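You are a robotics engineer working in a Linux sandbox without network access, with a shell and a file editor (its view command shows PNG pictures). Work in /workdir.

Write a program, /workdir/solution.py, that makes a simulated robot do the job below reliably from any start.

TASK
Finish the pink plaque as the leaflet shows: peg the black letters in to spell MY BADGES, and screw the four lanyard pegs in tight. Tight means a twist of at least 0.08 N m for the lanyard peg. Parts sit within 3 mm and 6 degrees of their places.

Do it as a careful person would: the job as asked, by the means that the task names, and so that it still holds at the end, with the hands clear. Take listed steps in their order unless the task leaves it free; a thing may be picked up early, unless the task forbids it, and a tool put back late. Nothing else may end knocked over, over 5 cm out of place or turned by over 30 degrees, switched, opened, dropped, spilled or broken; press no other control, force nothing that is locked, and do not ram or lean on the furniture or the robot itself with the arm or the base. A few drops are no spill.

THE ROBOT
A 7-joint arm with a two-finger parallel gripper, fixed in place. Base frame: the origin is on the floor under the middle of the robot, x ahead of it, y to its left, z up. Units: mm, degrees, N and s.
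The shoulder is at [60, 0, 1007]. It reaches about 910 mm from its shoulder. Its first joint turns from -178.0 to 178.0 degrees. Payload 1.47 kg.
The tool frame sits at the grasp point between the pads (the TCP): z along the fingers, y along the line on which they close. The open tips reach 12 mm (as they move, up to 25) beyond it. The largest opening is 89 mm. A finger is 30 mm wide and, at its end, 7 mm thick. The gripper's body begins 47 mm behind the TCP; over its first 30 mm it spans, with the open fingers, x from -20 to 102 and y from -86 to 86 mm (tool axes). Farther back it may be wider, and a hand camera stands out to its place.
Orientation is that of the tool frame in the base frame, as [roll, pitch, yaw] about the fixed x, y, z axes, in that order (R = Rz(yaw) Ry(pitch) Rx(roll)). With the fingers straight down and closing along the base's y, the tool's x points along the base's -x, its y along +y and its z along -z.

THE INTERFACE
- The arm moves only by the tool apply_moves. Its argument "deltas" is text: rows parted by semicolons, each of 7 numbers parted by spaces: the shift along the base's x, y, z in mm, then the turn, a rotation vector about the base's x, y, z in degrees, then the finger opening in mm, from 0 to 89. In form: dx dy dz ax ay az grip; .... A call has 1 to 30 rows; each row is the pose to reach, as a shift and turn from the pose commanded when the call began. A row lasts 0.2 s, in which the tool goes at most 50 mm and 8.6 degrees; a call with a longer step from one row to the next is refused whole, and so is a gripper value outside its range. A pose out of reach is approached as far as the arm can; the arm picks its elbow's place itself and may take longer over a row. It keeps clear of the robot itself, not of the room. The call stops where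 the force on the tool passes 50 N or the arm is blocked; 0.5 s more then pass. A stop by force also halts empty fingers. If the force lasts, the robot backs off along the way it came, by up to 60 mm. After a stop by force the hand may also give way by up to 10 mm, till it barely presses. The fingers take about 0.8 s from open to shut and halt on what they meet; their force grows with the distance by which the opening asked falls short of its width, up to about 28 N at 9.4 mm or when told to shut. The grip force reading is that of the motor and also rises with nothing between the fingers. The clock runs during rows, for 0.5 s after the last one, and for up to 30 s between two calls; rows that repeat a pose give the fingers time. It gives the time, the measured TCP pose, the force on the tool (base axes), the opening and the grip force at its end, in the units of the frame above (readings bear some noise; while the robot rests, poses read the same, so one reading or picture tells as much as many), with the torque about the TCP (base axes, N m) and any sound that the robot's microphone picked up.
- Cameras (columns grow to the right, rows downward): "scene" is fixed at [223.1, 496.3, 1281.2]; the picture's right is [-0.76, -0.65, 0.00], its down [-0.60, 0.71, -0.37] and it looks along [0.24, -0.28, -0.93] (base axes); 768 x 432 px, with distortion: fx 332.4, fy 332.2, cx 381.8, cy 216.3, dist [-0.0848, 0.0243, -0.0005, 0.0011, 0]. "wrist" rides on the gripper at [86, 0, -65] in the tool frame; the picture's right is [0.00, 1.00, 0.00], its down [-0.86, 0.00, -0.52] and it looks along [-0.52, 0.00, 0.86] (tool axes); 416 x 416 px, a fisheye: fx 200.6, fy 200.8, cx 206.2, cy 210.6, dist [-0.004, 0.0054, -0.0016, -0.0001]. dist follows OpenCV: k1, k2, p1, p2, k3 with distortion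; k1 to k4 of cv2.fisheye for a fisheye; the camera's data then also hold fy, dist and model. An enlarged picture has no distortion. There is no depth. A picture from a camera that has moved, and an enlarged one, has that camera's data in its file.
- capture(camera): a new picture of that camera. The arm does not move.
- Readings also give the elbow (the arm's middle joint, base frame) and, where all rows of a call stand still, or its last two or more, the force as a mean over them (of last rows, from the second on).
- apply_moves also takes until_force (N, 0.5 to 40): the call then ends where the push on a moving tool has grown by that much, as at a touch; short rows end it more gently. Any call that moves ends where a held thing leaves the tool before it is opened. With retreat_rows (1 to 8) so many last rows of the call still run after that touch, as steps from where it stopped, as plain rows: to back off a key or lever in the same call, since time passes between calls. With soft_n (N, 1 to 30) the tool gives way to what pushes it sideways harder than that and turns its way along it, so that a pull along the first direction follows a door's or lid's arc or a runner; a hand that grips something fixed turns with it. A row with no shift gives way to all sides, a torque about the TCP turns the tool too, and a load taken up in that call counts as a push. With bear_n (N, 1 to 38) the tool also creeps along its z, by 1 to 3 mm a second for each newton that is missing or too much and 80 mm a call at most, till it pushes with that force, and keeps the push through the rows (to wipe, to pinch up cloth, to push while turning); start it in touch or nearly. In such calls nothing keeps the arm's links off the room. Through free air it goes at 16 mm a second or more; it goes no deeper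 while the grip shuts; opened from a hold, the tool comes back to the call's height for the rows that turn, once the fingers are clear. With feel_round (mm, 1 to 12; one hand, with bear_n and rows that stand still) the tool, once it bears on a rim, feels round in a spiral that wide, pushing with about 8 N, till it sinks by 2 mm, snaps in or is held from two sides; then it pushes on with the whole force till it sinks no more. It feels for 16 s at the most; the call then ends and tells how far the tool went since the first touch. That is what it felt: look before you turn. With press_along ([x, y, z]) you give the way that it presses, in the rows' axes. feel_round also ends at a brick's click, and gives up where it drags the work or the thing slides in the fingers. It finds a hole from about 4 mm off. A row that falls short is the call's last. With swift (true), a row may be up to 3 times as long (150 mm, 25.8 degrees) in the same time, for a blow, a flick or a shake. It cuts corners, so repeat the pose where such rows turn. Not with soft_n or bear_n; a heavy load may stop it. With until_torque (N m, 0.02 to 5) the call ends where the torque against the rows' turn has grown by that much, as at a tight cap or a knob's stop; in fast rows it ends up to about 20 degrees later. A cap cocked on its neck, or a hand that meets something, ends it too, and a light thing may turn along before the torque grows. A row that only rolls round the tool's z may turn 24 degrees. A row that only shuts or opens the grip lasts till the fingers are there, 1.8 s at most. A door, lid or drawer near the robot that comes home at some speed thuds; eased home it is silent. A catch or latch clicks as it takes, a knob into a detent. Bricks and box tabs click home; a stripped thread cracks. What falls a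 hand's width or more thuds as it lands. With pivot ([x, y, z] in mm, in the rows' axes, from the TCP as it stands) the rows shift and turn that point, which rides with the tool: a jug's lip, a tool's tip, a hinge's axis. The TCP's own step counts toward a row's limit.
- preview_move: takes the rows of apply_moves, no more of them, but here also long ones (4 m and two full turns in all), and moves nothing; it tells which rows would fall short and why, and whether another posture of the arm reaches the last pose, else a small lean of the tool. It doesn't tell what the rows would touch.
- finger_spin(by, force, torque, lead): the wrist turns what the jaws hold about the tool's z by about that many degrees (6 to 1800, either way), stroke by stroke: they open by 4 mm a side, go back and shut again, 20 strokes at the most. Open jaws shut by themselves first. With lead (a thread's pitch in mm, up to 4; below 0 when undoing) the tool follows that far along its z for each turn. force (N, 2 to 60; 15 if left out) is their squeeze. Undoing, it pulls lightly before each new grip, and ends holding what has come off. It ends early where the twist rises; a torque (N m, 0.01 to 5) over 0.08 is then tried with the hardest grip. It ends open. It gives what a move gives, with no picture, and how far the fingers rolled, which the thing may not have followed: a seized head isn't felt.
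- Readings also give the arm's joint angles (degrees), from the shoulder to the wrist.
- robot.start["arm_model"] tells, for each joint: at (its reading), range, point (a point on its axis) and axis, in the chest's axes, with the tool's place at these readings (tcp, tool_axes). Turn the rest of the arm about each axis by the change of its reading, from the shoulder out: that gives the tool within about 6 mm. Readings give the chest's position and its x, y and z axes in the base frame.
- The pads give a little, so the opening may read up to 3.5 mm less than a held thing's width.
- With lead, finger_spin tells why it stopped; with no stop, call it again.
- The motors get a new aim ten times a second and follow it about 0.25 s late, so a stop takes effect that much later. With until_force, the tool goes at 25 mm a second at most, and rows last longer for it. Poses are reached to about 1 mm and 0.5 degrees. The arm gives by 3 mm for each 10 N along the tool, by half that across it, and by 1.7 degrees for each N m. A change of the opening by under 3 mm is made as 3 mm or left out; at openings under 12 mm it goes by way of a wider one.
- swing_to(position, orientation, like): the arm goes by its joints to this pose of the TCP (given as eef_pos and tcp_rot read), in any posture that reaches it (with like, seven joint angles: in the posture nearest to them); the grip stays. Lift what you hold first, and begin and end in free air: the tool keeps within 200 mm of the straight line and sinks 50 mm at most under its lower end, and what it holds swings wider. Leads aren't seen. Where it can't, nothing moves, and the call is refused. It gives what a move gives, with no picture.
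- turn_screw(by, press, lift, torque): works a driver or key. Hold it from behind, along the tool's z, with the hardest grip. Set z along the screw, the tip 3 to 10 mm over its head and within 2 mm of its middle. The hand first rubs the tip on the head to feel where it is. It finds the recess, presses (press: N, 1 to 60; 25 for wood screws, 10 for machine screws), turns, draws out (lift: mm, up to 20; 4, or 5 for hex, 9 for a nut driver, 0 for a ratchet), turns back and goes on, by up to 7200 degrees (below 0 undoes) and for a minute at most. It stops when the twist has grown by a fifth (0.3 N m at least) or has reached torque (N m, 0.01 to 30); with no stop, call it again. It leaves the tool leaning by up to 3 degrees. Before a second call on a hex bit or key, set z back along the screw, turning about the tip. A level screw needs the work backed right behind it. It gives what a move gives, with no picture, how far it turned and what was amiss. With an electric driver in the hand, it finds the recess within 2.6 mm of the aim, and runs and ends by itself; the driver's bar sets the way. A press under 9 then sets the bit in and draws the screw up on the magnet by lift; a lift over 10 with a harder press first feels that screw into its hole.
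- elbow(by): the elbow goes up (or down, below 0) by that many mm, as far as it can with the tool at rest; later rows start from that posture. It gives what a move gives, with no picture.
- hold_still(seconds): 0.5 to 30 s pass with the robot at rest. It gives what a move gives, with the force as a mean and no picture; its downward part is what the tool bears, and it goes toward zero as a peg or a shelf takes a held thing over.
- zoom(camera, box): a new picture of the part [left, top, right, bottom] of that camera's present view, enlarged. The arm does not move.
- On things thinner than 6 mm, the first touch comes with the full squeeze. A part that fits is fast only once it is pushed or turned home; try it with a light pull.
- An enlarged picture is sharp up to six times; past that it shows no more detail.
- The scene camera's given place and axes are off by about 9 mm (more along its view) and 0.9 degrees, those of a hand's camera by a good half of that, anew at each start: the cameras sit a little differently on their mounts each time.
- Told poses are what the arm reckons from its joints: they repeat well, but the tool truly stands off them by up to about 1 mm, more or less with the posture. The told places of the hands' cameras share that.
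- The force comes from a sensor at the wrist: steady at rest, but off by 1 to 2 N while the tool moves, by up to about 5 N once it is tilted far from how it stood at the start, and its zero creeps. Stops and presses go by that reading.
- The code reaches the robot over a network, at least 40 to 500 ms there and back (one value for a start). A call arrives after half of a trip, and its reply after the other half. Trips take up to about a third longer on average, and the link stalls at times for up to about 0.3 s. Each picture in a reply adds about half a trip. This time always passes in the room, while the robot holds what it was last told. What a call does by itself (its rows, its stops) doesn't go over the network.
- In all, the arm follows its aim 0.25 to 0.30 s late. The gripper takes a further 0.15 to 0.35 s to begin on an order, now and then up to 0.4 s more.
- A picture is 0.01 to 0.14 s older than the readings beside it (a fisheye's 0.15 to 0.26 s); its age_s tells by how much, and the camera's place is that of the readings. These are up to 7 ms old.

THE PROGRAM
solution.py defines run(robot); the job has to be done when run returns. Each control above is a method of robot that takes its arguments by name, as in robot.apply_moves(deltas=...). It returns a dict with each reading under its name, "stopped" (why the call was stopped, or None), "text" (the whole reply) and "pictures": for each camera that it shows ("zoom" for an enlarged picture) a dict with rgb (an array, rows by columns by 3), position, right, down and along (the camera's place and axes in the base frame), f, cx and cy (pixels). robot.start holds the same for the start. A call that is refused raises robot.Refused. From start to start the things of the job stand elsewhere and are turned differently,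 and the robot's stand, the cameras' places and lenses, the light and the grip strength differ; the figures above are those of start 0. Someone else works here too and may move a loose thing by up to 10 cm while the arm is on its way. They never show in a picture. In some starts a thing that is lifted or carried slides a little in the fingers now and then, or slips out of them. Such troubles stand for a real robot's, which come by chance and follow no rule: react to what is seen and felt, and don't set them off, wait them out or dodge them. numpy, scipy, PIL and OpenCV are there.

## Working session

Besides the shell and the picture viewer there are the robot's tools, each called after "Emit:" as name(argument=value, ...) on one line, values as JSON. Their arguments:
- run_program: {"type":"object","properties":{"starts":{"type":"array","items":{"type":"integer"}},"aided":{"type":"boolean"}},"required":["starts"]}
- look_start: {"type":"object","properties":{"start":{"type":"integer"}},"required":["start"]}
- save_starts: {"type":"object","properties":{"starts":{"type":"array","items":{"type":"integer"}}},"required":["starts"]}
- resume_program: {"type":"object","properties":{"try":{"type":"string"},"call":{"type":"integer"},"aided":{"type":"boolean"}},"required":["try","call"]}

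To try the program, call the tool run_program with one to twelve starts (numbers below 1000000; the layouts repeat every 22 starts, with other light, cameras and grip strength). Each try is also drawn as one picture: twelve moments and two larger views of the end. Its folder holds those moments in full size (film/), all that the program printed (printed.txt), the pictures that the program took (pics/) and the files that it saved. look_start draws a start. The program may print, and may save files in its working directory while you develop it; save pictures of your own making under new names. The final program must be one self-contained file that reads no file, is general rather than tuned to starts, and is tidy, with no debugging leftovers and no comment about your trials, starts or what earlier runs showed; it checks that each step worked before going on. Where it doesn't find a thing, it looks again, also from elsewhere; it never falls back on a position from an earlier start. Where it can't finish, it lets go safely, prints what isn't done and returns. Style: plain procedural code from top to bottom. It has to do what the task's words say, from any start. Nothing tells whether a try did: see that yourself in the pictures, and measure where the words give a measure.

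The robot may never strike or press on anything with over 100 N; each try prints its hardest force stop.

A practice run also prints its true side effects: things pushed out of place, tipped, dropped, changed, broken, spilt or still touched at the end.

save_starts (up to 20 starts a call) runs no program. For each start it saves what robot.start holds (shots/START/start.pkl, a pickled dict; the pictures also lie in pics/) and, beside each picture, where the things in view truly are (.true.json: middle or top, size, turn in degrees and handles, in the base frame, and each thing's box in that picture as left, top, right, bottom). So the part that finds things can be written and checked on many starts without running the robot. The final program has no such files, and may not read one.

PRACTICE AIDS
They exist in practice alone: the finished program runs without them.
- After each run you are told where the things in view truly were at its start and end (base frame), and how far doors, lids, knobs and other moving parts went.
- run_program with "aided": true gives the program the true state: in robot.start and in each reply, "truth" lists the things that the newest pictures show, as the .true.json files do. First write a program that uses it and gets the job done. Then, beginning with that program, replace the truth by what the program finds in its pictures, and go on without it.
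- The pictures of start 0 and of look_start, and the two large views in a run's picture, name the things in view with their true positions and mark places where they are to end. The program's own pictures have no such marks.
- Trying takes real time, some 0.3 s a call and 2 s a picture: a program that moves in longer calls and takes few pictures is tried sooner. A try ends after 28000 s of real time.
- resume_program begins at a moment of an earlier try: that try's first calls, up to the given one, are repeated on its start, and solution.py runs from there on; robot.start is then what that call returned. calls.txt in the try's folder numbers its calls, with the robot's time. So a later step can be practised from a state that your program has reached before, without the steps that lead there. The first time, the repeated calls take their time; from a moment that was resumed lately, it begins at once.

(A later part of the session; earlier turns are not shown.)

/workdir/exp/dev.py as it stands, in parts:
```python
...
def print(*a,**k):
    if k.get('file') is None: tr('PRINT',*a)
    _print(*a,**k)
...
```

```bash
cd /workdir; grep -n "" runs/024_start129/trace.txt | awk -F'[][s]' '$2>=840 && $2<=1000' | cut -c1-190; echo; grep "plaque \[" runs/024_start126/trace.txt | awk '{split($0,a,/[\[,]/); if (a[3]^2+a[4]^2>2) print}' | cut -c1-150; echo; grep "plaque \[\|SURVEY\|touch" runs/024_start110/trace.txt | tail -32 | cut -c1-150
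```

```text
144:[861s #111 c417]   stopped: the twist at the wrist rose to the torque asked for
145:[864s #112 c419]    fit l 0.99 d [-0.2, 0.0, -0.3] ang 0.3
146:[864s #112 c419]   OK peg
147:[871s #113 c423]    plaque [0.35, 0.15, 0.0] -0.0  1 0 doubt 3
148:[871s #113 c423] MOVE lanyard peg final at [538.0, 33.0, 777.0] tilt 87.0 cost 3.5 w 25.9 theta 60.0 pitch -45.0 roll 0.0 q [-12.0, 16.0, 0.0, 139.0, 94.0, 43.0, -106.0]
149:[884s #114 c430]    fit l 0.0 d [0.0, 0.0, 0.0] ang 0.0
150:[884s #114 c430] PRINT Setback in seat_part: it is not where it was.
151:[902s #118 c441]    fit l 0.48 d [1.8, -4.1, 1.5] ang 9.9
152:[902s #118 c441]    fit l 0.72 d [-0.0, 0.0, 0.0] ang 0.1
153:[902s #118 c441]    fit l 0.72 d [-0.0, 0.0, 0.0] ang 0.1
154:[902s #118 c441]    fit l 0.72 d [-0.0, 0.0, 0.0] ang 0.1
155:[902s #118 c441] SURVEY 4 A*B*D*E*G*M*S*Y*llll* ['strip', 'block'] True [397.5, 448.9, 759.2]
156:[922s #119 c448]    plaque [-0.14, 0.04, 0.05] -0.0  2 0 doubt 3
157:[922s #119 c448] MOVE lanyard peg final at [373.0, 168.0, 754.0] tilt 92.0 cost 4.2 w 25.9 theta 90.0 pitch -45.0 roll 0.0 q [54.0, 12.0, 0.0, 148.0, -68.0, 52.0, 154.0]
158:[934s #120 c454]    fit l 0.99 d [-1.5, 4.1, -2.0] ang 10.0
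159:[938s #121 c455]    fit l 0.99 d [-0.2, 0.1, 0.7] ang 0.1
160:[946s #121 c460]   picked True w 25.6 of 25.9
161:[951s #121 c463] PRINT Setback in seat_part: it slipped out of the fingers.
162:[952s #121 c464]   SOUND heard: thud, thud
163:[971s #125 c474] SURVEY 4 A*B*D*E*G*M*S*Y*lll* ['strip', 'block'] True [397.8, 449.3, 759.2]
164:[977s #126 c477]    plaque [-0.39, -0.25, -0.1] -0.07  2 0 doubt 3
165:[977s #126 c477] MOVE lanyard peg final at [737.0, 272.0, 752.0] tilt 82.0 cost 12.6 w 25.9 theta -80.0 pitch 65.0 roll 0.0 q [17.0, 60.0, 0.0, 61.0, 23.0, 53.0, 72.0]
166:[986s #127 c483]    fit l 0.92 d [-0.4, 0.5, -0.1] ang 0.1
167:[993s #128 c484]    fit l 0.91 d [0.1, -0.5, 0.7] ang 0.2


[766s #111 c399]    plaque [0.0, 0.0, 0.0] 0.0 none 0 0 doubt 1
[774s #112 c405]   touch [0.0, 0.0, 0.0] -> -0.08 F [-0.6, 1.0, 0.3]
[780s #113 c408]    plaque [0.0, 0.0, 0.0] 0.0 none 0 0 doubt 2
[794s #118 c418] SURVEY 4 A*B*D*E*G*M*S*Y*llll ['strip', 'block'] True [588.1, 401.1, 762.6]
[799s #119 c421]    plaque [-0.41, 0.18, -0.0] -0.0  1 0 doubt 3
[854s #125 c455] SURVEY 4 A*B*D*E*G*M*S*Y*llll ['strip', 'block'] True [588.1, 400.9, 762.6]
[859s #126 c458]    plaque [0.03, 0.16, -0.28] 0.01  2 0 doubt 3
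[901s #132 c484] SURVEY 4 A*B*D*E*G*M*S*Y*llll ['strip', 'block'] True [588.1, 401.0, 762.3]
[907s #133 c487]    plaque [-0.09, -0.24, -0.33] -0.03  2 0 doubt 3
[929s #137 c501]    plaque [0.24, 0.02, 0.06] 0.0  1 0 doubt 1
[937s #137 c507]   touch [-6.5, -6.3, -0.0] -> 9.65 F [-0.4, 0.9, 0.2]
[946s #138 c515]   touch [0.0, 0.0, 0.0] -> 6.58 F [0.2, 1.0, 0.0]
[1082s #141 c532]    plaque [0.21, 0.44, 0.0] 0.0  1 0 doubt 3
[1115s #145 c551]    plaque [-0.39, 0.24, 0.03] 0.0  1 0 doubt 1
[1123s #145 c557]   touch [-6.5, -6.3, -0.0] -> 7.58 F [-3.7, -0.3, 1.1]
[1129s #146 c562]   touch [0.0, 0.0, 0.0] -> 4.67 F [-3.4, -0.1, 0.8]
[1267s #149 c582]    plaque [0.73, 0.44, 0.0] -0.0  1 0 doubt 3
[1312s #155 c610] SURVEY 4 A*B*D*E*G*M*S*Y*lll*l* ['strip', 'block'] True [586.4, 401.3, 762.1]
[1318s #156 c613]    plaque [-0.34, 0.14, -0.0] 0.0  1 0 doubt 3
[1342s #160 c627]    plaque [0.43, 0.95, 0.11] -0.0  1 0 doubt 1
[1351s #160 c633]   touch [-6.5, -6.3, -0.0] -> 9.66 F [-2.5, 0.0, 1.4]
[1358s #161 c639]   touch [0.0, 0.0, 0.0] -> 6.12 F [-2.1, 0.0, 1.2]
[1489s #164 c656]    plaque [0.17, -0.1, 0.0] -0.0  1 0 doubt 3
[1533s #170 c681] SURVEY 4 A*B*D*E*G*M*S*Y*l*l*l* ['strip', 'block'] True [585.1, 400.4, 762.2]
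[1561s #171 c685]    plaque [-0.14, 0.19, 0.0] 0.0  1 0 doubt 3
[1619s #185 c731] SURVEY 14 A*B*D*E*G*M*S*Y*ll*l*l* ['strip', 'block'] True [585.4, 400.3, 762.2]
[1707s #191 c767] SURVEY 4 A*B*D*E*G*M*S*Y*ll*l*l* ['strip', 'block'] True [585.7, 400.3, 762.2]
[1714s #192 c771]    plaque [-0.53, 0.81, 0.0] 0.0  1 0 doubt 3
[1739s #196 c788]    plaque [0.25, -0.3, -0.14] 0.0  1 0 doubt 1
[1747s #196 c794]   touch [-6.5, -6.3, -0.0] -> 9.04 F [-2.4, 0.6, 1.8]
[1756s #197 c802]   touch [0.0, 0.0, 0.0] -> 6.21 F [-2.6, 1.1, 1.2]
[1905s #203 c827] SURVEY 4 A*B*D*E*G*M*S*Y*l*l*l*l* ['strip', 'block'] True [583.7, 401.2, 762.0]
```

View /workdir/runs/024_start129/film.png

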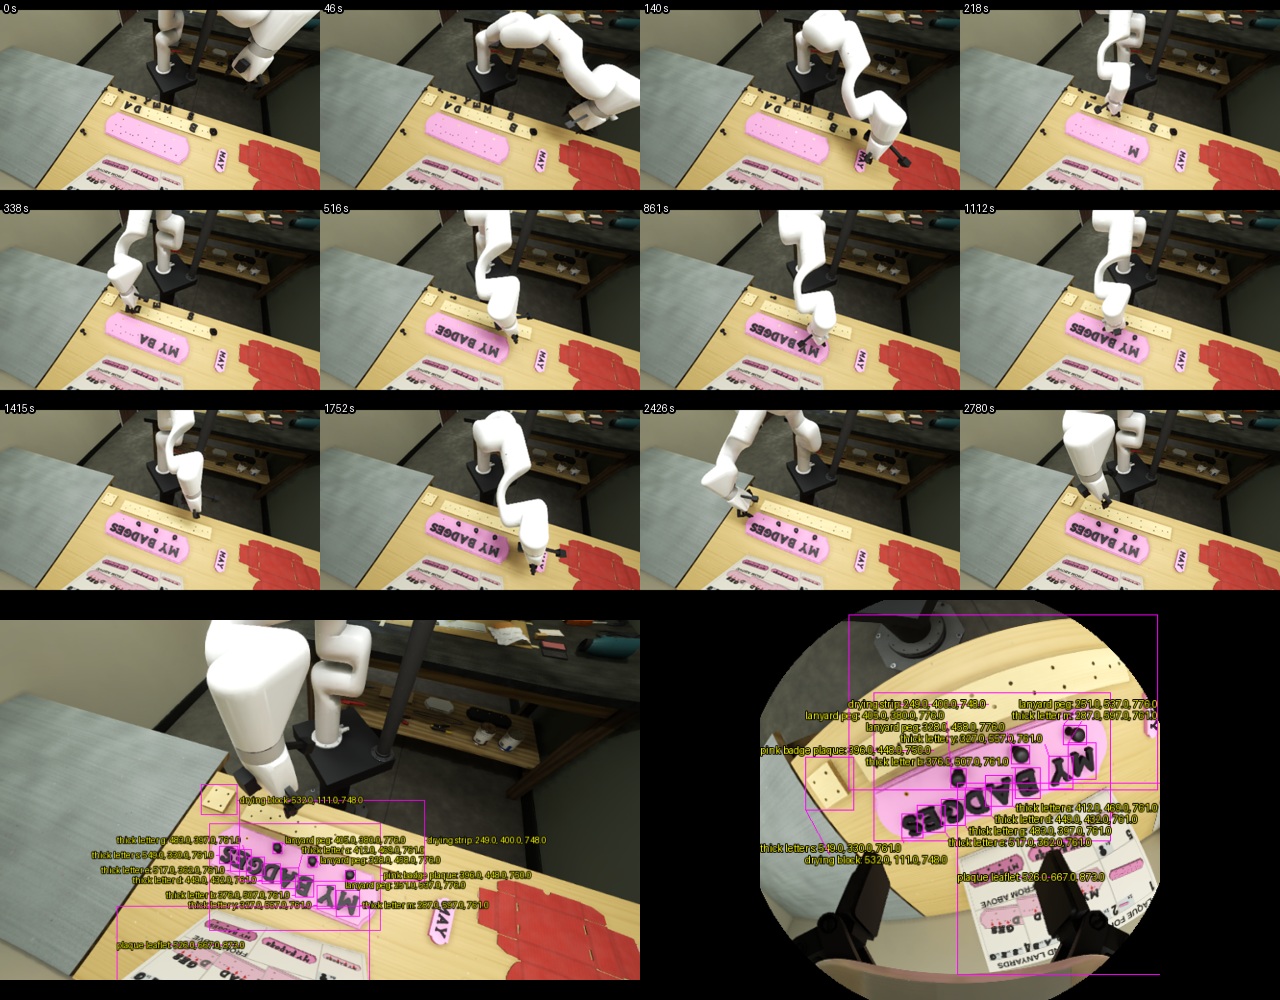

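```bash
cd /workdir; head -3 runs/024_start129/calls.txt | cut -c1-200; awk 'NR>=575 && NR<=600' runs/024_start129/calls.txt | cut -c1-220 | head -0; grep -n " 94[0-9]\.\| 95[0-3]\." runs/024_start129/calls.txt | cut -c1-260; echo; grep "SURVEY\|mount\|BENCH" runs/024_start126/trace.txt | cut -c1-150; echo;  grep "plaque \[\|SURVEY\|mount" runs/024_start110/trace.txt | head -40 | cut -c1-150
```

```text
1 0.1 s zoom
2 1.5 s swing_to
3 3.5 s swing_to
578:578 941.7 s apply_moves
579:579 943.7 s apply_moves
580:580 944.9 s apply_moves
581:581 945.9 s apply_moves
582:582 947.0 s apply_moves
583:583 948.9 s swing_to
584:584 950.6 s swing_to
585:585 952.1 s apply_moves

[35s #8 c24] mount [6.34, -0.32, -0.21, 0.57, -0.35, 0.21] [528.8, 418.2, 759.0]
[96s #22 c67] SURVEY 14 ABDEGMSYllll [] True [529.1, 418.0, 759.0]
[96s #22 c67] BENCH ABDEGMSYllll ['strip', 'block'] True
[176s #29 c95] SURVEY 4 ABDEGMSYllll ['strip', 'block'] True [528.6, 417.9, 759.2]
[333s #52 c179] SURVEY 4 ABDEGMSY*llll ['strip', 'block'] True [539.0, 426.6, 759.1]
[390s #59 c210] SURVEY 4 ABDEGM*SY*llll ['strip', 'block'] True [538.8, 427.1, 759.1]
[488s #74 c264] SURVEY 4 AB*DEGM*SY*llll ['strip', 'block'] True [539.2, 427.4, 759.2]
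[592s #89 c318] SURVEY 4 A*B*DEGM*SY*llll ['strip', 'block'] True [539.3, 427.1, 759.2]
[831s #128 c461] SURVEY 4 A*B*D*E*G*M*S*Y*llll ['strip', 'block'] True [539.2, 427.4, 759.2]
[889s #135 c496] SURVEY 4 A*B*D*E*G*M*S*Y*llll ['strip', 'block'] True [539.5, 427.1, 759.2]
[941s #142 c525] SURVEY 4 A*B*D*E*G*M*S*Y*llll ['strip', 'block'] True [539.2, 426.6, 759.0]
[1169s #157 c599] SURVEY 4 A*B*D*E*G*M*S*Y*llll* ['strip', 'block'] True [538.8, 427.7, 759.2]
[1416s #172 c675] SURVEY 4 A*B*D*E*G*M*S*Y*lll*l* ['strip', 'block'] True [539.0, 427.0, 759.1]
[1662s #187 c753] SURVEY 4 A*B*D*E*G*M*S*Y*ll*l*l* ['strip', 'block'] True [539.8, 426.6, 759.2]
[1859s #199 c812] SURVEY 4 A*B*D*E*G*M*S*Y*l*l*l*l* ['strip', 'block'] True [537.8, 425.9, 759.2]

[34s #8 c25] mount [3.58, 3.29, -6.97, -0.13, -0.14, 0.32] [587.9, 401.1, 762.4]
[95s #22 c70] SURVEY 14 ABDEGMSYllll [] True [588.1, 401.0, 762.4]
[132s #23 c74]    plaque [0.2, 0.01, 0.58] -0.23  6 0 doubt 3
[155s #27 c88]    plaque [-0.77, 0.64, -0.13] 0.0  6 0 doubt 1
[170s #29 c97]    plaque [-0.18, -0.15, -0.14] -0.02  4 0 doubt 2
[176s #31 c101]    plaque [0.56, 0.13, -0.04] 0.06  6 0 doubt 3
[200s #35 c115]    plaque [0.25, -0.39, -0.25] -0.11  4 0 doubt 1
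[214s #37 c124]    plaque [0.21, -0.11, 0.48] 0.07  7 0 doubt 2
[222s #39 c129]    plaque [0.33, 0.15, -0.7] 0.18  6 0 doubt 3
[267s #45 c157] SURVEY 4 ABDEGM*SY*llll ['strip', 'block'] True [587.7, 400.8, 762.2]
[277s #46 c161]    plaque [-0.18, 0.54, 0.06] 0.17  6 0 doubt 3
[331s #52 c177] SURVEY 4 ABDEGM*SY*llll ['strip', 'block'] True [587.5, 400.2, 762.2]
[342s #53 c181]    plaque [-0.25, 1.14, -0.24] 0.44  6 0 doubt 3
[368s #57 c195]    plaque [0.6, -0.35, 0.49] -0.06  5 0 doubt 1
[382s #59 c204]    plaque [0.07, 0.25, 0.08] 0.02  4 0 doubt 2
[388s #61 c208]    plaque [-0.4, 0.26, 0.09] -0.15  7 0 doubt 3
[437s #67 c238] SURVEY 4 AB*DEGM*SY*llll ['strip', 'block'] True [588.3, 401.6, 762.6]
[474s #68 c243]    plaque [-0.44, -0.15, 0.01] -0.05  7 0 doubt 3
[533s #74 c272] SURVEY 4 AB*DEGM*SY*llll ['strip', 'block'] True [587.6, 401.4, 762.7]
[539s #75 c275]    plaque [0.38, -0.0, -0.04] 0.11  6 0 doubt 3
[562s #79 c287]    plaque [-0.04, 0.47, -0.05] -0.02  6 0 doubt 1
[574s #81 c294]    plaque [-0.11, -0.17, 0.06] 0.03  4 0 doubt 2
[580s #83 c297]    plaque [-0.76, -0.12, -0.21] -0.02  7 0 doubt 3
[606s #87 c311]    plaque [0.8, -0.3, -0.08] -0.04  6 1 doubt 1
[621s #89 c320]    plaque [-0.01, -0.1, 0.39] 0.02  7 0 doubt 2
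[626s #91 c324]    plaque [-0.0, 0.32, -0.44] 0.2  7 0 doubt 3
[670s #95 c342]    plaque [0.11, -0.18, 0.03] -0.14  2 1 doubt 1
[685s #97 c351]    plaque [0.08, 0.06, 0.42] -0.17  6 0 doubt 2
[690s #99 c355]    plaque [0.05, -0.06, -0.36] 0.23  5 0 doubt 3
[720s #103 c371]    plaque [0.16, 0.84, 0.13] -0.11  3 0 doubt 1
[735s #105 c380]    plaque [0.14, -0.03, -0.4] -0.03  4 0 doubt 2
[739s #107 c383]    plaque [-0.22, 0.11, 0.48] 0.04  3 0 doubt 3
[766s #111 c399]    plaque [0.0, 0.0, 0.0] 0.0 none 0 0 doubt 1
[780s #113 c408]    plaque [0.0, 0.0, 0.0] 0.0 none 0 0 doubt 2
[794s #118 c418] SURVEY 4 A*B*D*E*G*M*S*Y*llll ['strip', 'block'] True [588.1, 401.1, 762.6]
[799s #119 c421]    plaque [-0.41, 0.18, -0.0] -0.0  1 0 doubt 3
[854s #125 c455] SURVEY 4 A*B*D*E*G*M*S*Y*llll ['strip', 'block'] True [588.1, 400.9, 762.6]
[859s #126 c458]    plaque [0.03, 0.16, -0.28] 0.01  2 0 doubt 3
[901s #132 c484] SURVEY 4 A*B*D*E*G*M*S*Y*llll ['strip', 'block'] True [588.1, 401.0, 762.3]
[907s #133 c487]    plaque [-0.09, -0.24, -0.33] -0.03  2 0 doubt 3
```

```bash
cd /workdir; grep -h " mount \[" runs/01[3-9]_*/trace.txt runs/02*/trace.txt | sed 's/.*mount //' | python3 -c "
import sys,re,numpy as np
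A=np.array([[float(x) for x in re.findall(r'-?\d+\.?\d*',l)] for l in sys.stdin]); z=A[:,-1]-759
print(len(A),z.mean().round(2),z.std().round(2),np.sort(z).round(1)); print(A[:,:6].std(0).round(2)); print(A[np.argsort(-abs(z))[:6]])"; cat src/f_find.py; awk -F'[][s]' '$2>=96 && $2<=345' runs/024_start126/trace.txt | cut -c1-170
```

```text
86 0.15 0.59 [-1.2 -1.  -0.8 -0.7 -0.6 -0.5 -0.5 -0.4 -0.4 -0.4 -0.3 -0.2 -0.2 -0.2
 -0.2 -0.2 -0.2 -0.2 -0.2 -0.2 -0.1 -0.1 -0.1 -0.1 -0.1 -0.1  0.   0.
  0.   0.   0.   0.   0.   0.   0.   0.   0.   0.   0.1  0.1  0.1  0.1
  0.1  0.1  0.1  0.1  0.1  0.2  0.2  0.2  0.2  0.2  0.2  0.2  0.2  0.2
  0.3  0.3  0.3  0.3  0.3  0.3  0.3  0.3  0.4  0.4  0.4  0.4  0.4  0.4
  0.4  0.4  0.4  0.5  0.5  0.5  0.5  0.6  0.6  0.7  0.7  0.7  1.3  1.3
  2.3  3.4]
[4.61 2.89 5.28 0.33 0.32 0.3 ]
[[ 3.580e+00  3.290e+00 -6.970e+00 -1.300e-01 -1.400e-01  3.200e-01
   5.879e+02  4.011e+02  7.624e+02]
 [ 7.360e+00  2.100e-01 -1.154e+01  5.000e-01  1.700e-01  1.400e-01
   5.158e+02  3.444e+02  7.613e+02]
 [ 2.600e+00 -4.030e+00  1.480e+00  3.700e-01  1.200e-01  4.000e-02
   4.110e+02  4.655e+02  7.603e+02]
 [-5.240e+00  2.550e+00  5.270e+00 -1.800e-01 -6.000e-02 -4.200e-01
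   6.170e+02  3.571e+02  7.603e+02]
 [-2.190e+00  2.520e+00  1.650e+00 -3.700e-01  2.600e-01 -2.300e-01
   5.570e+02  3.274e+02  7.578e+02]
 [-2.400e+00  2.500e+00  1.540e+00 -3.300e-01  2.400e-01 -1.800e-01
   5.570e+02  3.274e+02  7.580e+02]]
# ---------------------------------------------------------------- finding the plaque


def pink_slab(view, z):
    """The rough pose of the pink patch that is most like the plaque in size, or None."""
    labels, count = ndimage.label(ndimage.binary_opening(pink_mask(view)))
    best, least = None, 450
    for k in 1 + np.flatnonzero(np.bincount(labels.ravel())[1:] > 300):
        X = onto_plane(view, np.argwhere(labels == k)[:, ::-1], z)
        middle, sides, angle = cv2.minAreaRect(np.float32(X[:, :2]))
        misfit = abs(max(sides) - PLAQUE_SIZE[0]) + 3 * abs(min(sides) - PLAQUE_SIZE[1])
        if misfit < least and 300 < norm(middle - SHOULDER[:2]) < 900:
            best, least = (about_z(angle + 90 * (sides[1] > sides[0])), np.append(middle, z)), misfit
    return best


def set_bench(S):
    """The bench's frame: x along the plaque and y away from the robot."""
    R, t = S.plaque
    S.bench = R @ about_z(0 if R[:, 1] @ outward(t) > 0 else 180), t - PLAQUE_SIZE[2] * UP
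    S.table = S.bench[1][2]


def on_bench(S, along, across, height=0.0):
    return to_world(S.bench, np.array([along, across, height], float))


def find_plaque(S):
    """Finds the plaque from high up, then its marks from nearer."""
    z = BENCH_HEIGHT + PLAQUE_SIZE[2]
    rows, columns = S.robot.start["pictures"]["scene"]["rgb"].shape[:2]
    hint = pink_slab(make_view(S.robot.zoom(camera="scene", box=[0, 0, columns, rows])["pictures"]["zoom"]), z)
    ahead = heading(outward(S.p if hint is None else hint[1]))
    for side in (0, -30, 30, -55, 55):
        out = about_z(ahead + side)[:, 0]
        target = SHOULDER * LEVEL + 570 * out + z * UP
        S.plaque = S.bench = None
        aim(S, chart(S), target, target - 160 * out + 330 * UP)
        S.plaque = pink_slab(look(S, target, 330), z)
        if S.plaque is None:
            continue
        set_bench(S)
        for along in (0, -90, 90):
            target = on_bench(S, along, 0, PLAQUE_SIZE[2])
            aim(S, chart(S), target, on_bench(S, along, -50, 250))
            pose, pairs = match_pattern(MARKS, find_marks(look(S, target, 130), target, 150), 3.5)
            if len(pairs) >= 7:
                S.plaque = pose
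                return set_bench(S)
    raise Setback("the plaque was not found")


def measure_camera(S):
    """Looks at the plaque's marks with the hand turned several ways, to learn how the camera sits."""
    nearest = np.clip(to_local(S.bench, SHOULDER)[0], -80, 80)
    room, views = chart(S), []
    for along, across, height, spin, pitch in ((0, -50, 220, -145, 0), (0, -30, 190, -80, 24), (-40, -20, 250, -70, -15),
                                               (40, 0, 200, 0, -10), (-20, -30, 240, 80, 24), (0, -50, 210, 145, 0)):
        target = on_bench(S, nearest + along, 0, PLAQUE_SIZE[2])
        aim(S, room, target, on_bench(S, nearest + along, across, height), [spin], [0], [pitch])
        views.append((look(S, target, 120), target))
    for tolerance in (3.5, 1.5):
        sightings = []
        for view, target in views:
            X = find_marks(mount_camera(S, view), target * LEVEL + S.plaque[1] * UP, 135)
            pairs = match_pattern(MARKS, X, tolerance, S.plaque)[1]
            if len(pairs) >= 4:
                sightings.append((view, pairs[:, 1], project(view, X[pairs[:, 0]])))
        agreed = len(sightings) >= 3 and calibrate(S, sightings)
    if len(sightings) < 5 or not agreed:
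        S.mount = np.zeros(6)
        raise Setback("the views of the plaque do not agree")
    set_bench(S)


[96s #22 c67]    fit B 0.95 d [-0.0, -0.0, -0.0] ang 0.3
[96s #22 c67]    fit S 1.0 d [-0.0, -0.0, 0.1] ang 0.9
[96s #22 c67]    fit M 1.0 d [-0.0, -0.0, 0.0] ang 0.0
[96s #22 c67]    fit E 0.99 d [-0.0, -0.0, 0.0] ang 0.1
[96s #22 c67]    fit D 0.85 d [0.0, 0.0, 0.1] ang 0.2
[96s #22 c67]    fit Y 0.95 d [-0.0, 0.0, 0.1] ang 0.4
[96s #22 c67]    fit A 0.96 d [0.0, -0.0, -0.1] ang 0.1
[96s #22 c67]    fit l 0.92 d [0.0, -0.0, -0.1] ang 0.6
[96s #22 c67]    fit l 0.64 d [0.1, 0.1, -0.0] ang 0.1
[96s #22 c67]    fit l 0.75 d [-0.1, 0.0, -0.0] ang 0.1
[96s #22 c67]    fit l 0.89 d [-0.0, -0.0, 0.0] ang 0.4
[96s #22 c67]    fit l 0.64 d [0.1, 0.1, -0.0] ang 0.1
[96s #22 c67]    fit l 0.65 d [0.1, 0.1, -0.0] ang 0.1
[96s #22 c67]    fit G 0.87 d [0.2, 0.2, -1.3] ang 1.0
[96s #22 c67] SURVEY 14 ABDEGMSYllll [] True [529.1, 418.0, 759.0]
[96s #22 c67] BENCH ABDEGMSYllll ['strip', 'block'] True
[133s #23 c71]    plaque [-0.01, 0.11, 0.17] -0.21  5 0 doubt 3
[133s #23 c71] MOVE M final at [352.0, 362.0, 762.0] tilt 1.0 cost -0.2 w 67.5 theta 45.0 pitch 0.0 roll 0.0 q [51.0, 18.0, 0.0, 130.0, -1.0, 33.0, -31.0]
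[142s #24 c75]    fit M 1.0 d [-0.5, -0.0, -0.6] ang 0.7
[146s #25 c76]    fit M 0.96 d [0.2, 0.5, 1.4] ang 0.7
[154s #25 c81]   picked True w 67.5 of 67.5
[157s #25 c83] PRINT Setback in seat_part: it slipped out of the fingers.
[176s #29 c95]    fit M 0.95 d [-0.0, 0.0, 0.0] ang 0.0
[176s #29 c95] SURVEY 4 ABDEGMSYllll ['strip', 'block'] True [528.6, 417.9, 759.2]
[183s #30 c98]    plaque [0.26, -0.13, -0.02] 0.0  5 0 doubt 3
[183s #30 c98] MOVE M final at [404.0, 509.0, 773.0] tilt 15.0 cost -1.2 w 47.6 theta 0.0 pitch 8.0 roll 0.0 q [53.0, 44.0, 0.0, 81.0, 9.0, 60.0, -9.0]
[190s #31 c101]    fit M 0.92 d [-0.2, 0.2, 0.7] ang 0.6
[194s #32 c102]    fit M 0.95 d [0.0, -0.1, -0.2] ang 0.3
[202s #32 c107]   picked True w 47.6 of 47.6
[205s #33 c109]    held M 1.0 d [-0.1, -0.5, -0.1] ang 0.3
[205s #34 c109]    plaque [-0.4, -0.06, -0.08] -0.07  6 0 doubt 1
[206s #35 c110]    held M 1.0 d [-0.0, -0.0, -0.1] ang 0.1
[213s #35 c114]   touch [0.0, 0.0, 0.0] -> -0.31 F [0.0, -0.2, 2.8]
[218s #36 c117]    plaque [-0.39, -0.04, -0.23] -0.02  4 0 doubt 2
[218s #37 c117]    fit M 0.99 d [0.3, 0.3, 0.5] ang 0.3
[218s #37 c117]   OK M [0.2, 0.2, 0.2]
[225s #38 c121]    plaque [0.59, 0.35, 0.05] 0.05  6 0 doubt 3
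[225s #38 c121] MOVE Y final at [364.0, 236.0, 752.0] tilt 14.0 cost 0.3 w 51.6 theta -90.0 pitch -8.0 roll 0.0 q [43.0, 6.0, 0.0, 150.0, -54.0, 25.0, -52.0]
[235s #39 c126]    fit Y 0.83 d [0.3, -0.4, 0.3] ang 0.9
[239s #40 c127]    fit Y 0.86 d [-0.6, 0.5, 0.8] ang 1.0
[247s #40 c132]   picked True w 51.4 of 51.6
[255s #41 c137]    held Y 0.9 d [-0.4, 0.6, -0.7] ang 0.4
[255s #42 c137]    plaque [0.03, 0.17, 0.14] -0.0  7 1 doubt 1
[256s #43 c138]    held Y 0.99 d [-0.1, 0.1, -0.1] ang 0.1
[264s #43 c143]   touch [0.0, 0.0, 0.0] -> 0.14 F [-0.1, 0.6, 0.7]
[270s #44 c146]    plaque [-0.03, -0.01, 0.23] -0.03  5 0 doubt 2
[270s #45 c146]    fit Y 1.0 d [0.1, 0.1, -0.1] ang 0.2
[270s #45 c146]   OK Y [0.1, 0.0, 0.1]
[275s #46 c150]    plaque [0.28, -0.05, -0.2] 0.01  6 0 doubt 3
[275s #46 c150] MOVE B final at [95.0, 578.0, 750.0] tilt 16.0 cost -1.3 w 51.6 theta -90.0 pitch 0.0 roll 0.0 q [86.0, 49.0, 0.0, 77.0, 0.0, 70.0, -1.0]
[284s #47 c155]    fit B 0.71 d [-0.0, -0.3, 1.0] ang 0.7
[296s #48 c156]    fit B 0.8 d [0.0, 0.1, 0.2] ang 0.7
[304s #48 c161]   picked True w 51.4 of 51.6
[312s #48 c166] PRINT INJECT channel B [-67.0, -101.0] gap 48.0
[317s #48 c168] PRINT Setback in seat_part: it slipped out of the fingers.
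[333s #52 c179]    fit Y 0.13 d [4.3, 8.0, -3.0] ang 157.2
[333s #52 c179]    fit B 0.86 d [-0.0, -0.0, -0.0] ang 0.3
[333s #52 c179]    fit Y 1.0 d [0.0, 0.0, -0.0] ang 0.1
[333s #52 c179] SURVEY 4 ABDEGMSY*llll ['strip', 'block'] True [539.0, 426.6, 759.1]
[343s #53 c183]    plaque [0.11, 0.75, -0.03] 0.0  6 0 doubt 3
[343s #53 c183] MOVE B DETOUR at [421.0, 400.0, 750.0] tilt 16.0 cost 3.0 w 43.7 theta 20.0 pitch -16.0 roll 0.0 q [44.0, 36.0, 0.0, 98.0, 9.0, 63.0, -36.0]
```

```bash
cd /workdir; cat src/e_see.py; grep -l "761.3\]" runs/0[12]*/trace.txt | xargs grep -H " mount "
```

```text
# ---------------------------------------------------------------- pictures


def mount_camera(S, view):
    """Sets a wrist view's true pose from the tool's pose and the measured mounting."""
    R, p = view.tool
    view.pose = R @ CAMERA_AXES @ turn(S.mount[3:]), p + R @ (CAMERA_AT + S.mount[:3])
    return view


def make_view(picture):
    rgb = np.asarray(picture["rgb"], np.float32)
    axes = np.array([picture["right"], picture["down"], picture["along"]], float).T
    # Wood and pink paint score high in `warm`; the black parts score low even where they shine.
    warm = cv2.GaussianBlur(rgb[..., 0] - 0.7 * rgb[..., 1:].min(2), (0, 0), 0.7)
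    grey = rgb @ np.float32([0.3, 0.59, 0.11])
    bright = np.percentile(grey, 85)
    return SimpleNamespace(rgb=rgb, grey=grey, bright=bright, warm=warm / max(np.percentile(warm, 85), bright / 2, 30),
                           f=float(picture["f"]), centre=np.array([picture["cx"], picture["cy"]], float),
                           pose=(Rotation.from_matrix(axes).as_matrix(), np.array(picture["position"], float)),
                           blind=np.zeros(grey.shape, np.uint8))


def blind_to_fingers(view, opening):
    corners = [np.column_stack(combinations(*box.T + [-1.2, 1.2])) for box in [*FINGER, BODY[0]]]
    for box in [*on_fingers(np.vstack(corners[:3]), np.float64(opening)).reshape(6, 8, 3), corners[3]]:
        pixels = project(view, to_world(view.tool, box))
        cv2.fillConvexPoly(view.blind, cv2.convexHull(np.int32(np.clip(pixels, -1e5, 1e5))), 1)


def look(S, target, radius):
    """An enlarged wrist picture of a disc round the target."""
    lens = S.robot.start["pictures"]["wrist"]
    rim = about_z(np.arange(0, 360, 15))[:, :, 0] * radius + target
    d = to_local(mount_camera(S, SimpleNamespace(tool=(S.R, S.p))).pose, np.vstack([rim - 15 * UP, rim + 15 * UP]))
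    slopes = np.clip(d[:, :2] / np.maximum(d[:, 2:], 1), -1.5, 1.5)
    half = max(np.ptp(slopes, axis=0).max() / 2, 0.17)
    corners = (slopes.min(0) + slopes.max(0)) / 2 + half * np.array([(-1, -1), (-1, 1), (1, -1), (1, 1)])
    x, y = np.sort(lens["f"] * np.arctan(norm(corners))[:, None] * unit(corners) + (lens["cx"], lens["cy"]), axis=0).T
    box = np.clip([x[1], y[1], x[2], y[2]], 0, lens["rgb"].shape[1::-1] * 2)
    if min(box[2:] - box[:2]) < 15:
        raise Setback("a place is out of the camera's sight")
    reply = S.robot.zoom(camera="wrist", box=box.tolist())
    view = make_view(reply["pictures"]["zoom"])
    view.tool, view.target = (view.pose[0] @ CAMERA_AXES.T, S.p), target
    blind_to_fingers(mount_camera(S, view), S.width)
    return view


def project(view, X):
    Y = to_local(view.pose, X)
    return Y[..., :2] / np.maximum(Y[..., 2:], 1e-3) * view.f + view.centre


def onto_plane(view, pixels, z):
    R, eye = view.pose
    d = np.column_stack([(pixels - view.centre) / view.f, np.ones(len(pixels))]) @ R.T
    return eye + d * ((z - eye[2]) / np.minimum(d[:, 2], -1e-3))[:, None]


def sample(image, pixels):
    pixels = np.clip(pixels, -9, 9999).astype(np.float32)
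    return cv2.remap(image, pixels[..., 0], pixels[..., 1], cv2.INTER_LINEAR, borderMode=cv2.BORDER_REPLICATE)


def in_sight(view, X):
    """Whether points lie inside the picture and not where it is blind."""
    pixels, size = project(view, X), np.array(view.grey.shape[::-1])
    cell = np.clip(pixels, 0, size - 1).astype(int)
    return np.all((pixels > 2) & (pixels < size - 3), axis=-1) & (view.blind[cell[..., 1], cell[..., 0]] == 0)


def plan_grid(centre, half, cell):
    """A level square grid of points round a centre."""
    g = np.arange(-half, half + cell / 2, cell)
    x, y = np.meshgrid(g, g)
    return np.stack([x, y, 0 * x], -1) + centre


# ---------------------------------------------------------------- fitting shapes to pictures

REACHES = (5, 4, 3, 2, 1.5, 1, 0.7, 0.7)  # how far from the outline edges are sought, round by round


def edge_offsets(view, X, out, reach):
    """How far outward of each point the picture turns from black to background, and if it does."""
    pixel = norm(X.mean(0) - view.pose[1]) / view.f
    step = max(reach / 14, pixel / 2)
    k = max(2, int(round(1.6 * pixel / step)))
    n = int(np.ceil(reach / step)) + k
    s = np.arange(-n, n + 1) * step
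    pixels = project(view, X[:, None] + s[:, None] * out[:, None])
    warm, grey = sample(view.warm, pixels), sample(view.grey, pixels)
    inner, outer = warm[:, :-2 * k], warm[:, 2 * k:]
    rise = np.log((grey[:, 2 * k:] + 12) / (grey[:, :-2 * k] + 12))
    onto_bench = (outer > 0.17) & (outer > 1.4 * inner + 0.05) & (rise > 0.3)
    edge = (inner < 0.42) & (onto_bench | (grey[:, 2 * k:] > 0.55 * view.bright) & (rise > 0.75))
    strength = np.where(edge, np.minimum(rise, 1.2) * (1 - 0.6 * abs(s[k:-k]) / s[-k - 1]), 0)
    around = strength.argmax(1)[:, None] + np.arange(-k, 3 * k)
    around = np.clip(around, 0, len(s) - 2)
    slope = np.take_along_axis(np.diff(grey ** 1.6, axis=1), around, 1)
    slope = np.maximum(slope - 0.35 * slope.max(1, keepdims=True), 0) + 1e-9
    return (slope * (s[around] + step / 2)).sum(1) / slope.sum(1), edge.any(1)


def fit_shape(shape, pose, views, reaches=REACHES, every=1, others=(), stiff=0.0):
    """Draws the shape's outline onto the edges in the views, but not where it runs into other parts.

    With stiff, it turns only as far as the edges clearly ask. Returns the pose and the share of the
    outline that then lies on an edge."""
    share, start, spring = 0.0, pose[0], np.diag([0, 0, 0, stiff, stiff, stiff])
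    for reach in reaches:
        rows, offsets, close, total = [], [], 0, 0
        for view in views:
            X, out = outline(shape, to_local(pose, view.pose[1]), every)
            seen = in_sight(view, to_world(pose, X)) & in_sight(view, to_world(pose, X + reach * out))
            for other in others:
                beside = to_local(other.pose, to_world(pose, X + 1.5 * out))
                seen &= ~rays_meet(other.shape, to_local(other.pose, view.pose[1]), beside)
            if seen.sum() < 8:
                continue
            X, out = X[seen], out[seen]
            offset, found = edge_offsets(view, to_world(pose, X), out @ pose[0].T, reach)
            rows.append(np.hstack([out, np.cross(X - shape.middle, out) / 25])[found])
            offsets.append(offset[found])
            close += (found & (abs(offset) < 0.15 + 0.5 * norm(pose[1] - view.pose[1]) / view.f)).sum()
            total += len(X)
        if sum(map(len, offsets)) < 15:
            return pose, 0.0
        J, e, x = np.vstack(rows), np.concatenate(offsets), np.zeros(6)
        back = spring @ np.append(STILL, 25 * np.radians(turn_of(pose[0].T @ start)))
        for _ in range(4):
            w = 1 / (1 + ((e - J @ x) / (0.25 * reach)) ** 2)
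            damping = (0.0005 * reach ** 2 * w.sum() + 0.01) * np.eye(6)
            x = np.linalg.solve((J.T * w) @ J + damping + spring, J.T @ (w * e) + back)
        spin = turn(np.degrees(x[3:] / 25))
        pose, share = compose(pose, (spin, x[:3] + shape.middle - spin @ shape.middle)), close / total
    return pose, share


# ---------------------------------------------------------------- the plaque


def pinkness(rgb):
    r, g, b = np.moveaxis(np.float32(rgb), -1, 0)
    return 1.5 * (r + b - 2 * g) / (r + g + b + 30) * ((r > 60) & (b > 0.5 * r) & (r > g))


def pink_mask(view):
    return pinkness(cv2.GaussianBlur(view.rgb, (0, 0), 1)) > 0.075


def round_spots(strength, where, grid, cell):
    """The middles and diameters of the round spots in a map."""
    labels, _ = ndimage.label(ndimage.binary_fill_holes(strength > 1))
    for k, box in enumerate(ndimage.find_objects(labels), 1):
        box = tuple(slice(max(s.start - 4, 0), s.stop + 4) for s in box)
        blob = labels[box] == k
        if not 5 < blob.sum() * cell ** 2 < 160:
            continue
        near = ndimage.binary_dilation(blob, iterations=3)
        if not where[box][near].all():
            continue
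        peak = min(np.percentile(strength[box][blob], 90), 3.0)
        weight = np.where(ndimage.binary_erosion(blob, iterations=3), 1, np.clip(3 * strength[box] / peak - 1, 0, 1))[near]
        X = grid[box][near]
        narrow, wide = 4 * np.sqrt(np.maximum(np.linalg.eigvalsh(np.cov(X[:, :2].T, aweights=weight)), 0))
        if wide < 1.6 * narrow:
            yield np.average(X, axis=0, weights=weight), (narrow + wide) / 2


def plan_picture(view, centre, radius, cell):
    """The view laid on a level grid: the grid, its colours, the colours round about, and what is in sight."""
    grid = plan_grid(centre, radius, cell)
    rgb = sample(cv2.GaussianBlur(view.rgb, (0, 0), 0.5), project(view, grid))
    return grid, rgb, np.float32(cv2.medianBlur(np.uint8(rgb), 2 * int(11 / cell) + 1)), in_sight(view, grid)


def find_marks(view, centre, radius):
    """The places, at the centre's height, of the holes and brass inserts in a pink face."""
    grid, rgb, paint, seen = plan_picture(view, centre, radius, 0.45)
    dark = 1 - rgb[..., 0] / (paint[..., 0] + 1)
    pale = 1 - pinkness(rgb) / np.maximum(pinkness(paint), 0.04)
    pink = seen & (pinkness(paint) > 0.045)
    inserts = [X for X, size in round_spots(np.maximum(dark, pale) / 0.45, pink, grid, 0.45) if 7.5 < size < 13]
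    holes = [X for X, size in round_spots(dark / 0.3, pink, grid, 0.45)
             if 3.5 < size < 7.5 and all(norm(X - insert) > 8 for insert in inserts)]
    return np.array(holes + inserts).reshape(-1, 3)


def level_fit(pattern, points):
    """The level pose that takes the pattern's points nearest to the given ones."""
    a, b = pattern[:, :2] - pattern[:, :2].mean(0), points[:, :2] - points[:, :2].mean(0)
    R = about_z(np.degrees(np.arctan2((a[:, 0] * b[:, 1] - a[:, 1] * b[:, 0]).sum(), (a * b).sum())))
    return R, np.append(points[:, :2].mean(0) - R[:2, :2] @ pattern[:, :2].mean(0), points[:, 2].mean())


def match_pattern(pattern, points, tolerance, near=None, within=(40, 10)):
    """The level pose that lays most of the pattern on the points, with the pairs (point, pattern).

    With near, only poses within so many mm and degrees of that one count."""
    best, pairs, score = None, np.zeros((0, 2), int), 0
    tree = cKDTree(pattern[:, :2])
    spans = norm(pattern[:, None, :2] - pattern[:, :2])
    for i, j in zip(*np.triu_indices(len(points), 1)):
        span = norm(points[i, :2] - points[j, :2])
        for a, b in np.argwhere((abs(spans - span) < tolerance + 0.03 * span) & (20 < spans) & (spans < 240)):
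            pose = level_fit(pattern[[a, b]], points[[i, j]])
            if near is not None and (norm((pose[1] - near[1])[:2]) > within[0]
                                     or angle_between(pose[0][:, 0], near[0][:, 0]) > within[1]):
                continue
            for gate in (2 * tolerance, tolerance):
                d, nearest = tree.query(to_local(pose, points)[:, :2])
                hit = np.flatnonzero(d < gate)
                if len(hit) >= 2:
                    pose = level_fit(pattern[nearest[hit]], points[hit])
            value = (1 - (d[hit] / tolerance) ** 2 / 2).sum()
            if value > score and len(hit) >= 2:
                best, pairs, score = pose, np.column_stack([hit, nearest[hit]]), value
        if len(pairs) >= max(6, 0.7 * len(points)):
            break
    return best, pairs


def calibrate(S, sightings):
    """Finds the camera's mounting and the plaque's pose from marks seen in several views."""
    R0, t0 = S.plaque
    count = 2 * sum(len(marks) for _, marks, _ in sightings)

    def residuals(x):
        S.mount, S.plaque = x[:6], (about_z(x[9]) @ R0, t0 + x[6:9])
        wobble, errors = x[10:].reshape(-1, 6), []
        for (view, marks, pixels), w in zip(sightings, wobble):
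            R, eye = mount_camera(S, view).pose
            view.pose = turn(w[3:]) @ R, eye + w[:3]
            errors.append((project(view, to_world(S.plaque, MARKS[marks])) - pixels).ravel() / 0.15)
        return np.concatenate(errors + [(wobble / np.repeat([0.2, 0.03], 3)).ravel(), x[:6] / np.repeat([8, 1], 3)])

    x, errors = gauss_newton(residuals, np.concatenate([S.mount, np.zeros(4 + 6 * len(sightings))]), count)
    return np.percentile(abs(errors), 80) < 3 and abs(x[10:].reshape(-1, 6)[:, :3]).max() < 1.2


runs/018_start28/trace.txt:[34s #8 c23] mount [7.36, 0.21, -11.54, 0.5, 0.17, 0.14] [515.8, 344.4, 761.3]
runs/018_start35/trace.txt:[42s #8 c24] mount [-1.95, 1.62, -4.01, -0.76, -0.11, -0.05] [410.3, 464.9, 759.2]
```

```bash
cd /workdir; cat > t27.py <<'E'
import glob,re
n=0
for f in sorted(glob.glob('runs/0[12]*/trace.txt')):
    if int(f[5:8])<13: continue
    n+=1; L=open(f).read().splitlines(); mv=None
    for i,l in enumerate(L):
        if ' MOVE ' in l: mv=l
        if 'slipped' in l and 'Setback' in l and not any('INJECT' in k and 'plaque' not in k for k in L[max(i-3,0):i]):
            lost=any('not found' in k for k in L[i:])
            print(f[5:-10],l.split()[0],re.sub(r'cost.*? w','w',mv.split('MOVE')[1]).split(' theta')[0],'thud' if any('thud' in k for k in L[i-1:i+3]) else '','LOST' if lost else '')
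print(n)
E
python3 t27.py; echo; for f in runs/0[12]*/trace.txt; do grep -q "not found" $f && { echo $f; grep "INJECT\|thud" $f | cut -c1-120; }; done
```

```text
014_start14 [272s  B final at [287.0, 317.0, 750.0] tilt 14.0 w 57.1  
014_start14 [1417s  lanyard peg final at [637.0, 253.0, 752.0] tilt 83.0 w 25.9  
014_start2 [349s  G final at [138.0, 495.0, 754.0] tilt 4.0 w 52.7  
017_start11 [1682s  lanyard peg DETOUR at [611.0, 128.0, 751.0] tilt 82.0 w 25.0  
018_start30 [387s  A final at [393.0, 134.0, 752.0] tilt 13.0 w 56.5  LOST
018_start30 [1529s  lanyard peg final at [509.0, 21.0, 750.0] tilt 83.0 w 25.9 thud LOST
018_start32 [366s  A final at [537.0, 39.0, 758.0] tilt 18.0 w 51.6  LOST
018_start32 [4376s  lanyard peg final at [536.0, 338.0, 771.0] tilt 82.0 w 25.9  LOST
018_start33 [1252s  lanyard peg DETOUR at [508.0, 184.0, 751.0] tilt 83.0 w 50.0  LOST
019_start51 [693s  S final at [258.0, 275.0, 752.0] tilt 1.0 w 51.4  
019_start56 [626s  B DETOUR at [265.0, 511.0, 746.0] tilt 180.0 w 40.6  
019_start56 [2208s  lanyard peg final at [429.0, 102.0, 752.0] tilt 82.0 w 25.9  
019_start56 [2269s  lanyard peg DETOUR at [494.0, 381.0, 771.0] tilt 82.0 w 50.0  
019_start56 [3011s  lanyard peg DETOUR at [464.0, 292.0, 754.0] tilt 83.0 w 50.0  
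019_start63 [904s  lanyard peg final at [371.0, 173.0, 752.0] tilt 82.0 w 25.9  
020_start69 [974s  E DETOUR at [575.0, 235.0, 759.0] tilt 154.0 w 60.9  
020_start72 [777s  lanyard peg final at [800.0, 159.0, 752.0] tilt 82.0 w 25.9  
020_start72 [1286s  lanyard peg final at [700.0, 90.0, 752.0] tilt 82.0 w 25.9  
020_start82 [537s  D final at [446.0, 187.0, 756.0] tilt 24.0 w 55.0  
021_start74 [511s  B final at [591.0, 59.0, 775.0] tilt 90.0 w 51.6  
023_start100 [346s  A final at [371.0, 146.0, 753.0] tilt 13.0 w 56.5  
023_start100 [1687s  lanyard peg final at [172.0, 471.0, 768.0] tilt 82.0 w 25.9  
023_start97 [303s  A final at [558.0, 15.0, 762.0] tilt 1.0 w 51.6  
024_start110 [1514s  lanyard peg DETOUR at [752.0, 24.0, 756.0] tilt 82.0 w 50.0  
024_start111 [1034s  lanyard peg DETOUR at [819.0, 75.0, 752.0] tilt 83.0 w 25.9  
024_start123 [434s  D final at [702.0, 260.0, 751.0] tilt 12.0 w 51.6  
024_start126 [157s  M final at [352.0, 362.0, 762.0] tilt 1.0 w 67.5  
024_start126 [466s  A final at [558.0, 156.0, 761.0] tilt 2.0 w 56.0  
024_start129 [951s  lanyard peg final at [373.0, 168.0, 754.0] tilt 92.0 w 25.9 thud LOST
86

runs/017_start18/trace.txt
runs/018_start23/trace.txt
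[316s #41 c140] PRINT INJECT drop B [495.0, 360.0, 795.0] tilt 5.0
[379s #48 c169] PRINT INJECT drop B [363.0, 414.0, 808.0] tilt 20.0
[1236s #151 c510] PRINT INJECT drop A [559.0, 152.0, 799.0] tilt 10.0
[1296s #158 c538] PRINT INJECT plaque [-42.6, 10.2, 0.0]
[1299s #158 c540] PRINT INJECT drop A [540.0, 192.0, 801.0] tilt 17.0
[2364s #291 c985] PRINT INJECT drop E [527.0, 196.0, 802.0] tilt 7.0
runs/018_start27/trace.txt
[203s #33 c110] PRINT INJECT drop Y [478.0, 528.0, 800.0] tilt 0.0
[300s #48 c164] PRINT INJECT drop B [324.0, 435.0, 807.0] tilt 21.0
[539s #86 c299] PRINT INJECT drop G [458.0, 499.0, 794.0] tilt 1.0
[942s #129 c470] PRINT INJECT drop lanyard peg [505.0, 322.0, 816.0] tilt 30.0
[997s #136 c502] PRINT INJECT drop lanyard peg [469.0, 415.0, 814.0] tilt 49.0
runs/018_start28/trace.txt
[160s #25 c83] PRINT INJECT drop M [414.0, 500.0, 802.0] tilt 0.0
[218s #34 c113] PRINT INJECT drop Y [452.0, 456.0, 803.0] tilt 0.0
[370s #57 c197] PRINT INJECT drop A [533.0, 365.0, 802.0] tilt 0.0
[737s #113 c418] PRINT INJECT drop lanyard peg [483.0, 369.0, 821.0] tilt 15.0
[1347s #144 c598] PRINT INJECT drop lanyard peg [643.0, 140.0, 826.0] tilt 110.0
runs/018_start30/trace.txt
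[298s #45 c174] PRINT INJECT drop B [463.0, 391.0, 797.0] tilt 4.0
[519s #78 c308] PRINT INJECT drop D [643.0, 283.0, 800.0] tilt 0.0
[567s #85 c335] PRINT INJECT drop D [642.0, 282.0, 799.0] tilt 0.0
[625s #94 c367] PRINT INJECT drop G [545.0, 284.0, 797.0] tilt 1.0
[680s #101 c394] PRINT INJECT drop G [618.0, 265.0, 801.0] tilt 10.0
[1532s #167 c721]   SOUND heard: thud
runs/018_start32/trace.txt
[162s #25 c83] PRINT INJECT drop M [402.0, 396.0, 798.0] tilt 0.0
[1115s #154 c569] PRINT INJECT drop E [686.0, 266.0, 800.0] tilt 0.0
[3802s #606 c2046] PRINT INJECT drop lanyard peg [504.0, 161.0, 815.0] tilt 50.0
[3870s #613 c2079] PRINT INJECT drop lanyard peg [503.0, 186.0, 816.0] tilt 49.0
[3939s #620 c2114] PRINT INJECT drop lanyard peg [540.0, 276.0, 812.0] tilt 55.0
[5210s #752 c2665] PRINT INJECT plaque [52.4, 9.4, 0.0]
runs/018_start33/trace.txt
[193s #25 c85] PRINT INJECT drop M [407.0, 663.0, 800.0] tilt 0.0
[340s #43 c151] PRINT INJECT drop B [401.0, 598.0, 802.0] tilt 21.0
[456s #58 c203] PRINT INJECT drop A [574.0, 306.0, 796.0] tilt 0.0
[522s #65 c233] PRINT INJECT drop A [537.0, 540.0, 800.0] tilt 0.0
[919s #117 c419] PRINT INJECT drop lanyard peg [430.0, 299.0, 817.0] tilt 67.0
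[922s #117 c420]   SOUND heard: thud
runs/018_start35/trace.txt
[360s #49 c168] PRINT INJECT drop A [458.0, 364.0, 798.0] tilt 0.0
[725s #95 c363] PRINT INJECT drop S [461.0, 347.0, 796.0] tilt 2.0
[2438s #340 c1134] PRINT INJECT drop lanyard peg [340.0, 469.0, 824.0] tilt 0.0
[2742s #355 c1202] PRINT INJECT drop lanyard peg [471.0, 281.0, 820.0] tilt 65.0
runs/018_start40/trace.txt
[293s #41 c137] PRINT INJECT plaque [6.7, 47.4, 0.0]
[308s #43 c143] PRINT INJECT drop B [281.0, 548.0, 798.0] tilt 9.0
[668s #91 c303] PRINT INJECT drop A [419.0, 409.0, 801.0] tilt 0.0
[1018s #142 c481] PRINT INJECT drop lanyard peg [399.0, 167.0, 818.0] tilt 67.0
[1020s #142 c482]   SOUND heard: thud, thud
[1087s #149 c513] PRINT INJECT drop lanyard peg [521.0, 253.0, 814.0] tilt 69.0
[1541s #185 c685] PRINT INJECT drop lanyard peg [220.0, 433.0, 818.0] tilt 53.0
runs/019_start48/trace.txt
[306s #49 c169] PRINT INJECT drop A [611.0, 214.0, 811.0] tilt 29.0
[355s #56 c196] PRINT INJECT drop A [520.0, 298.0, 800.0] tilt 0.0
[406s #65 c224] PRINT INJECT drop D [560.0, 263.0, 800.0] tilt 0.0
[721s #115 c400] PRINT INJECT drop lanyard peg [491.0, 21.0, 815.0] tilt 67.0
[961s #130 c479] PRINT INJECT drop lanyard peg [463.0, 54.0, 798.0] tilt 87.0
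[963s #130 c480]   SOUND heard: thud, thud, thud
runs/020_start77/trace.txt
[338s #41 c138] PRINT INJECT drop B [302.0, 628.0, 799.0] tilt 14.0
[1358s #147 c491] PRINT INJECT plaque [28.6, -34.0, 0.0]
[1619s #176 c607] PRINT INJECT drop E [425.0, 392.0, 793.0] tilt 1.0
[2233s #236 c845] PRINT INJECT drop lanyard peg [430.0, 298.0, 818.0] tilt 68.0
[2236s #236 c846]   SOUND heard: thud
runs/024_start129/trace.txt
[571s #88 c315] PRINT INJECT channel S [191.0, -87.0] gap 19.0
[952s #121 c464]   SOUND heard: thud, thud
[1202s #136 c547] PRINT INJECT channel lanyard peg [55.0, -88.0] gap 23.0
```

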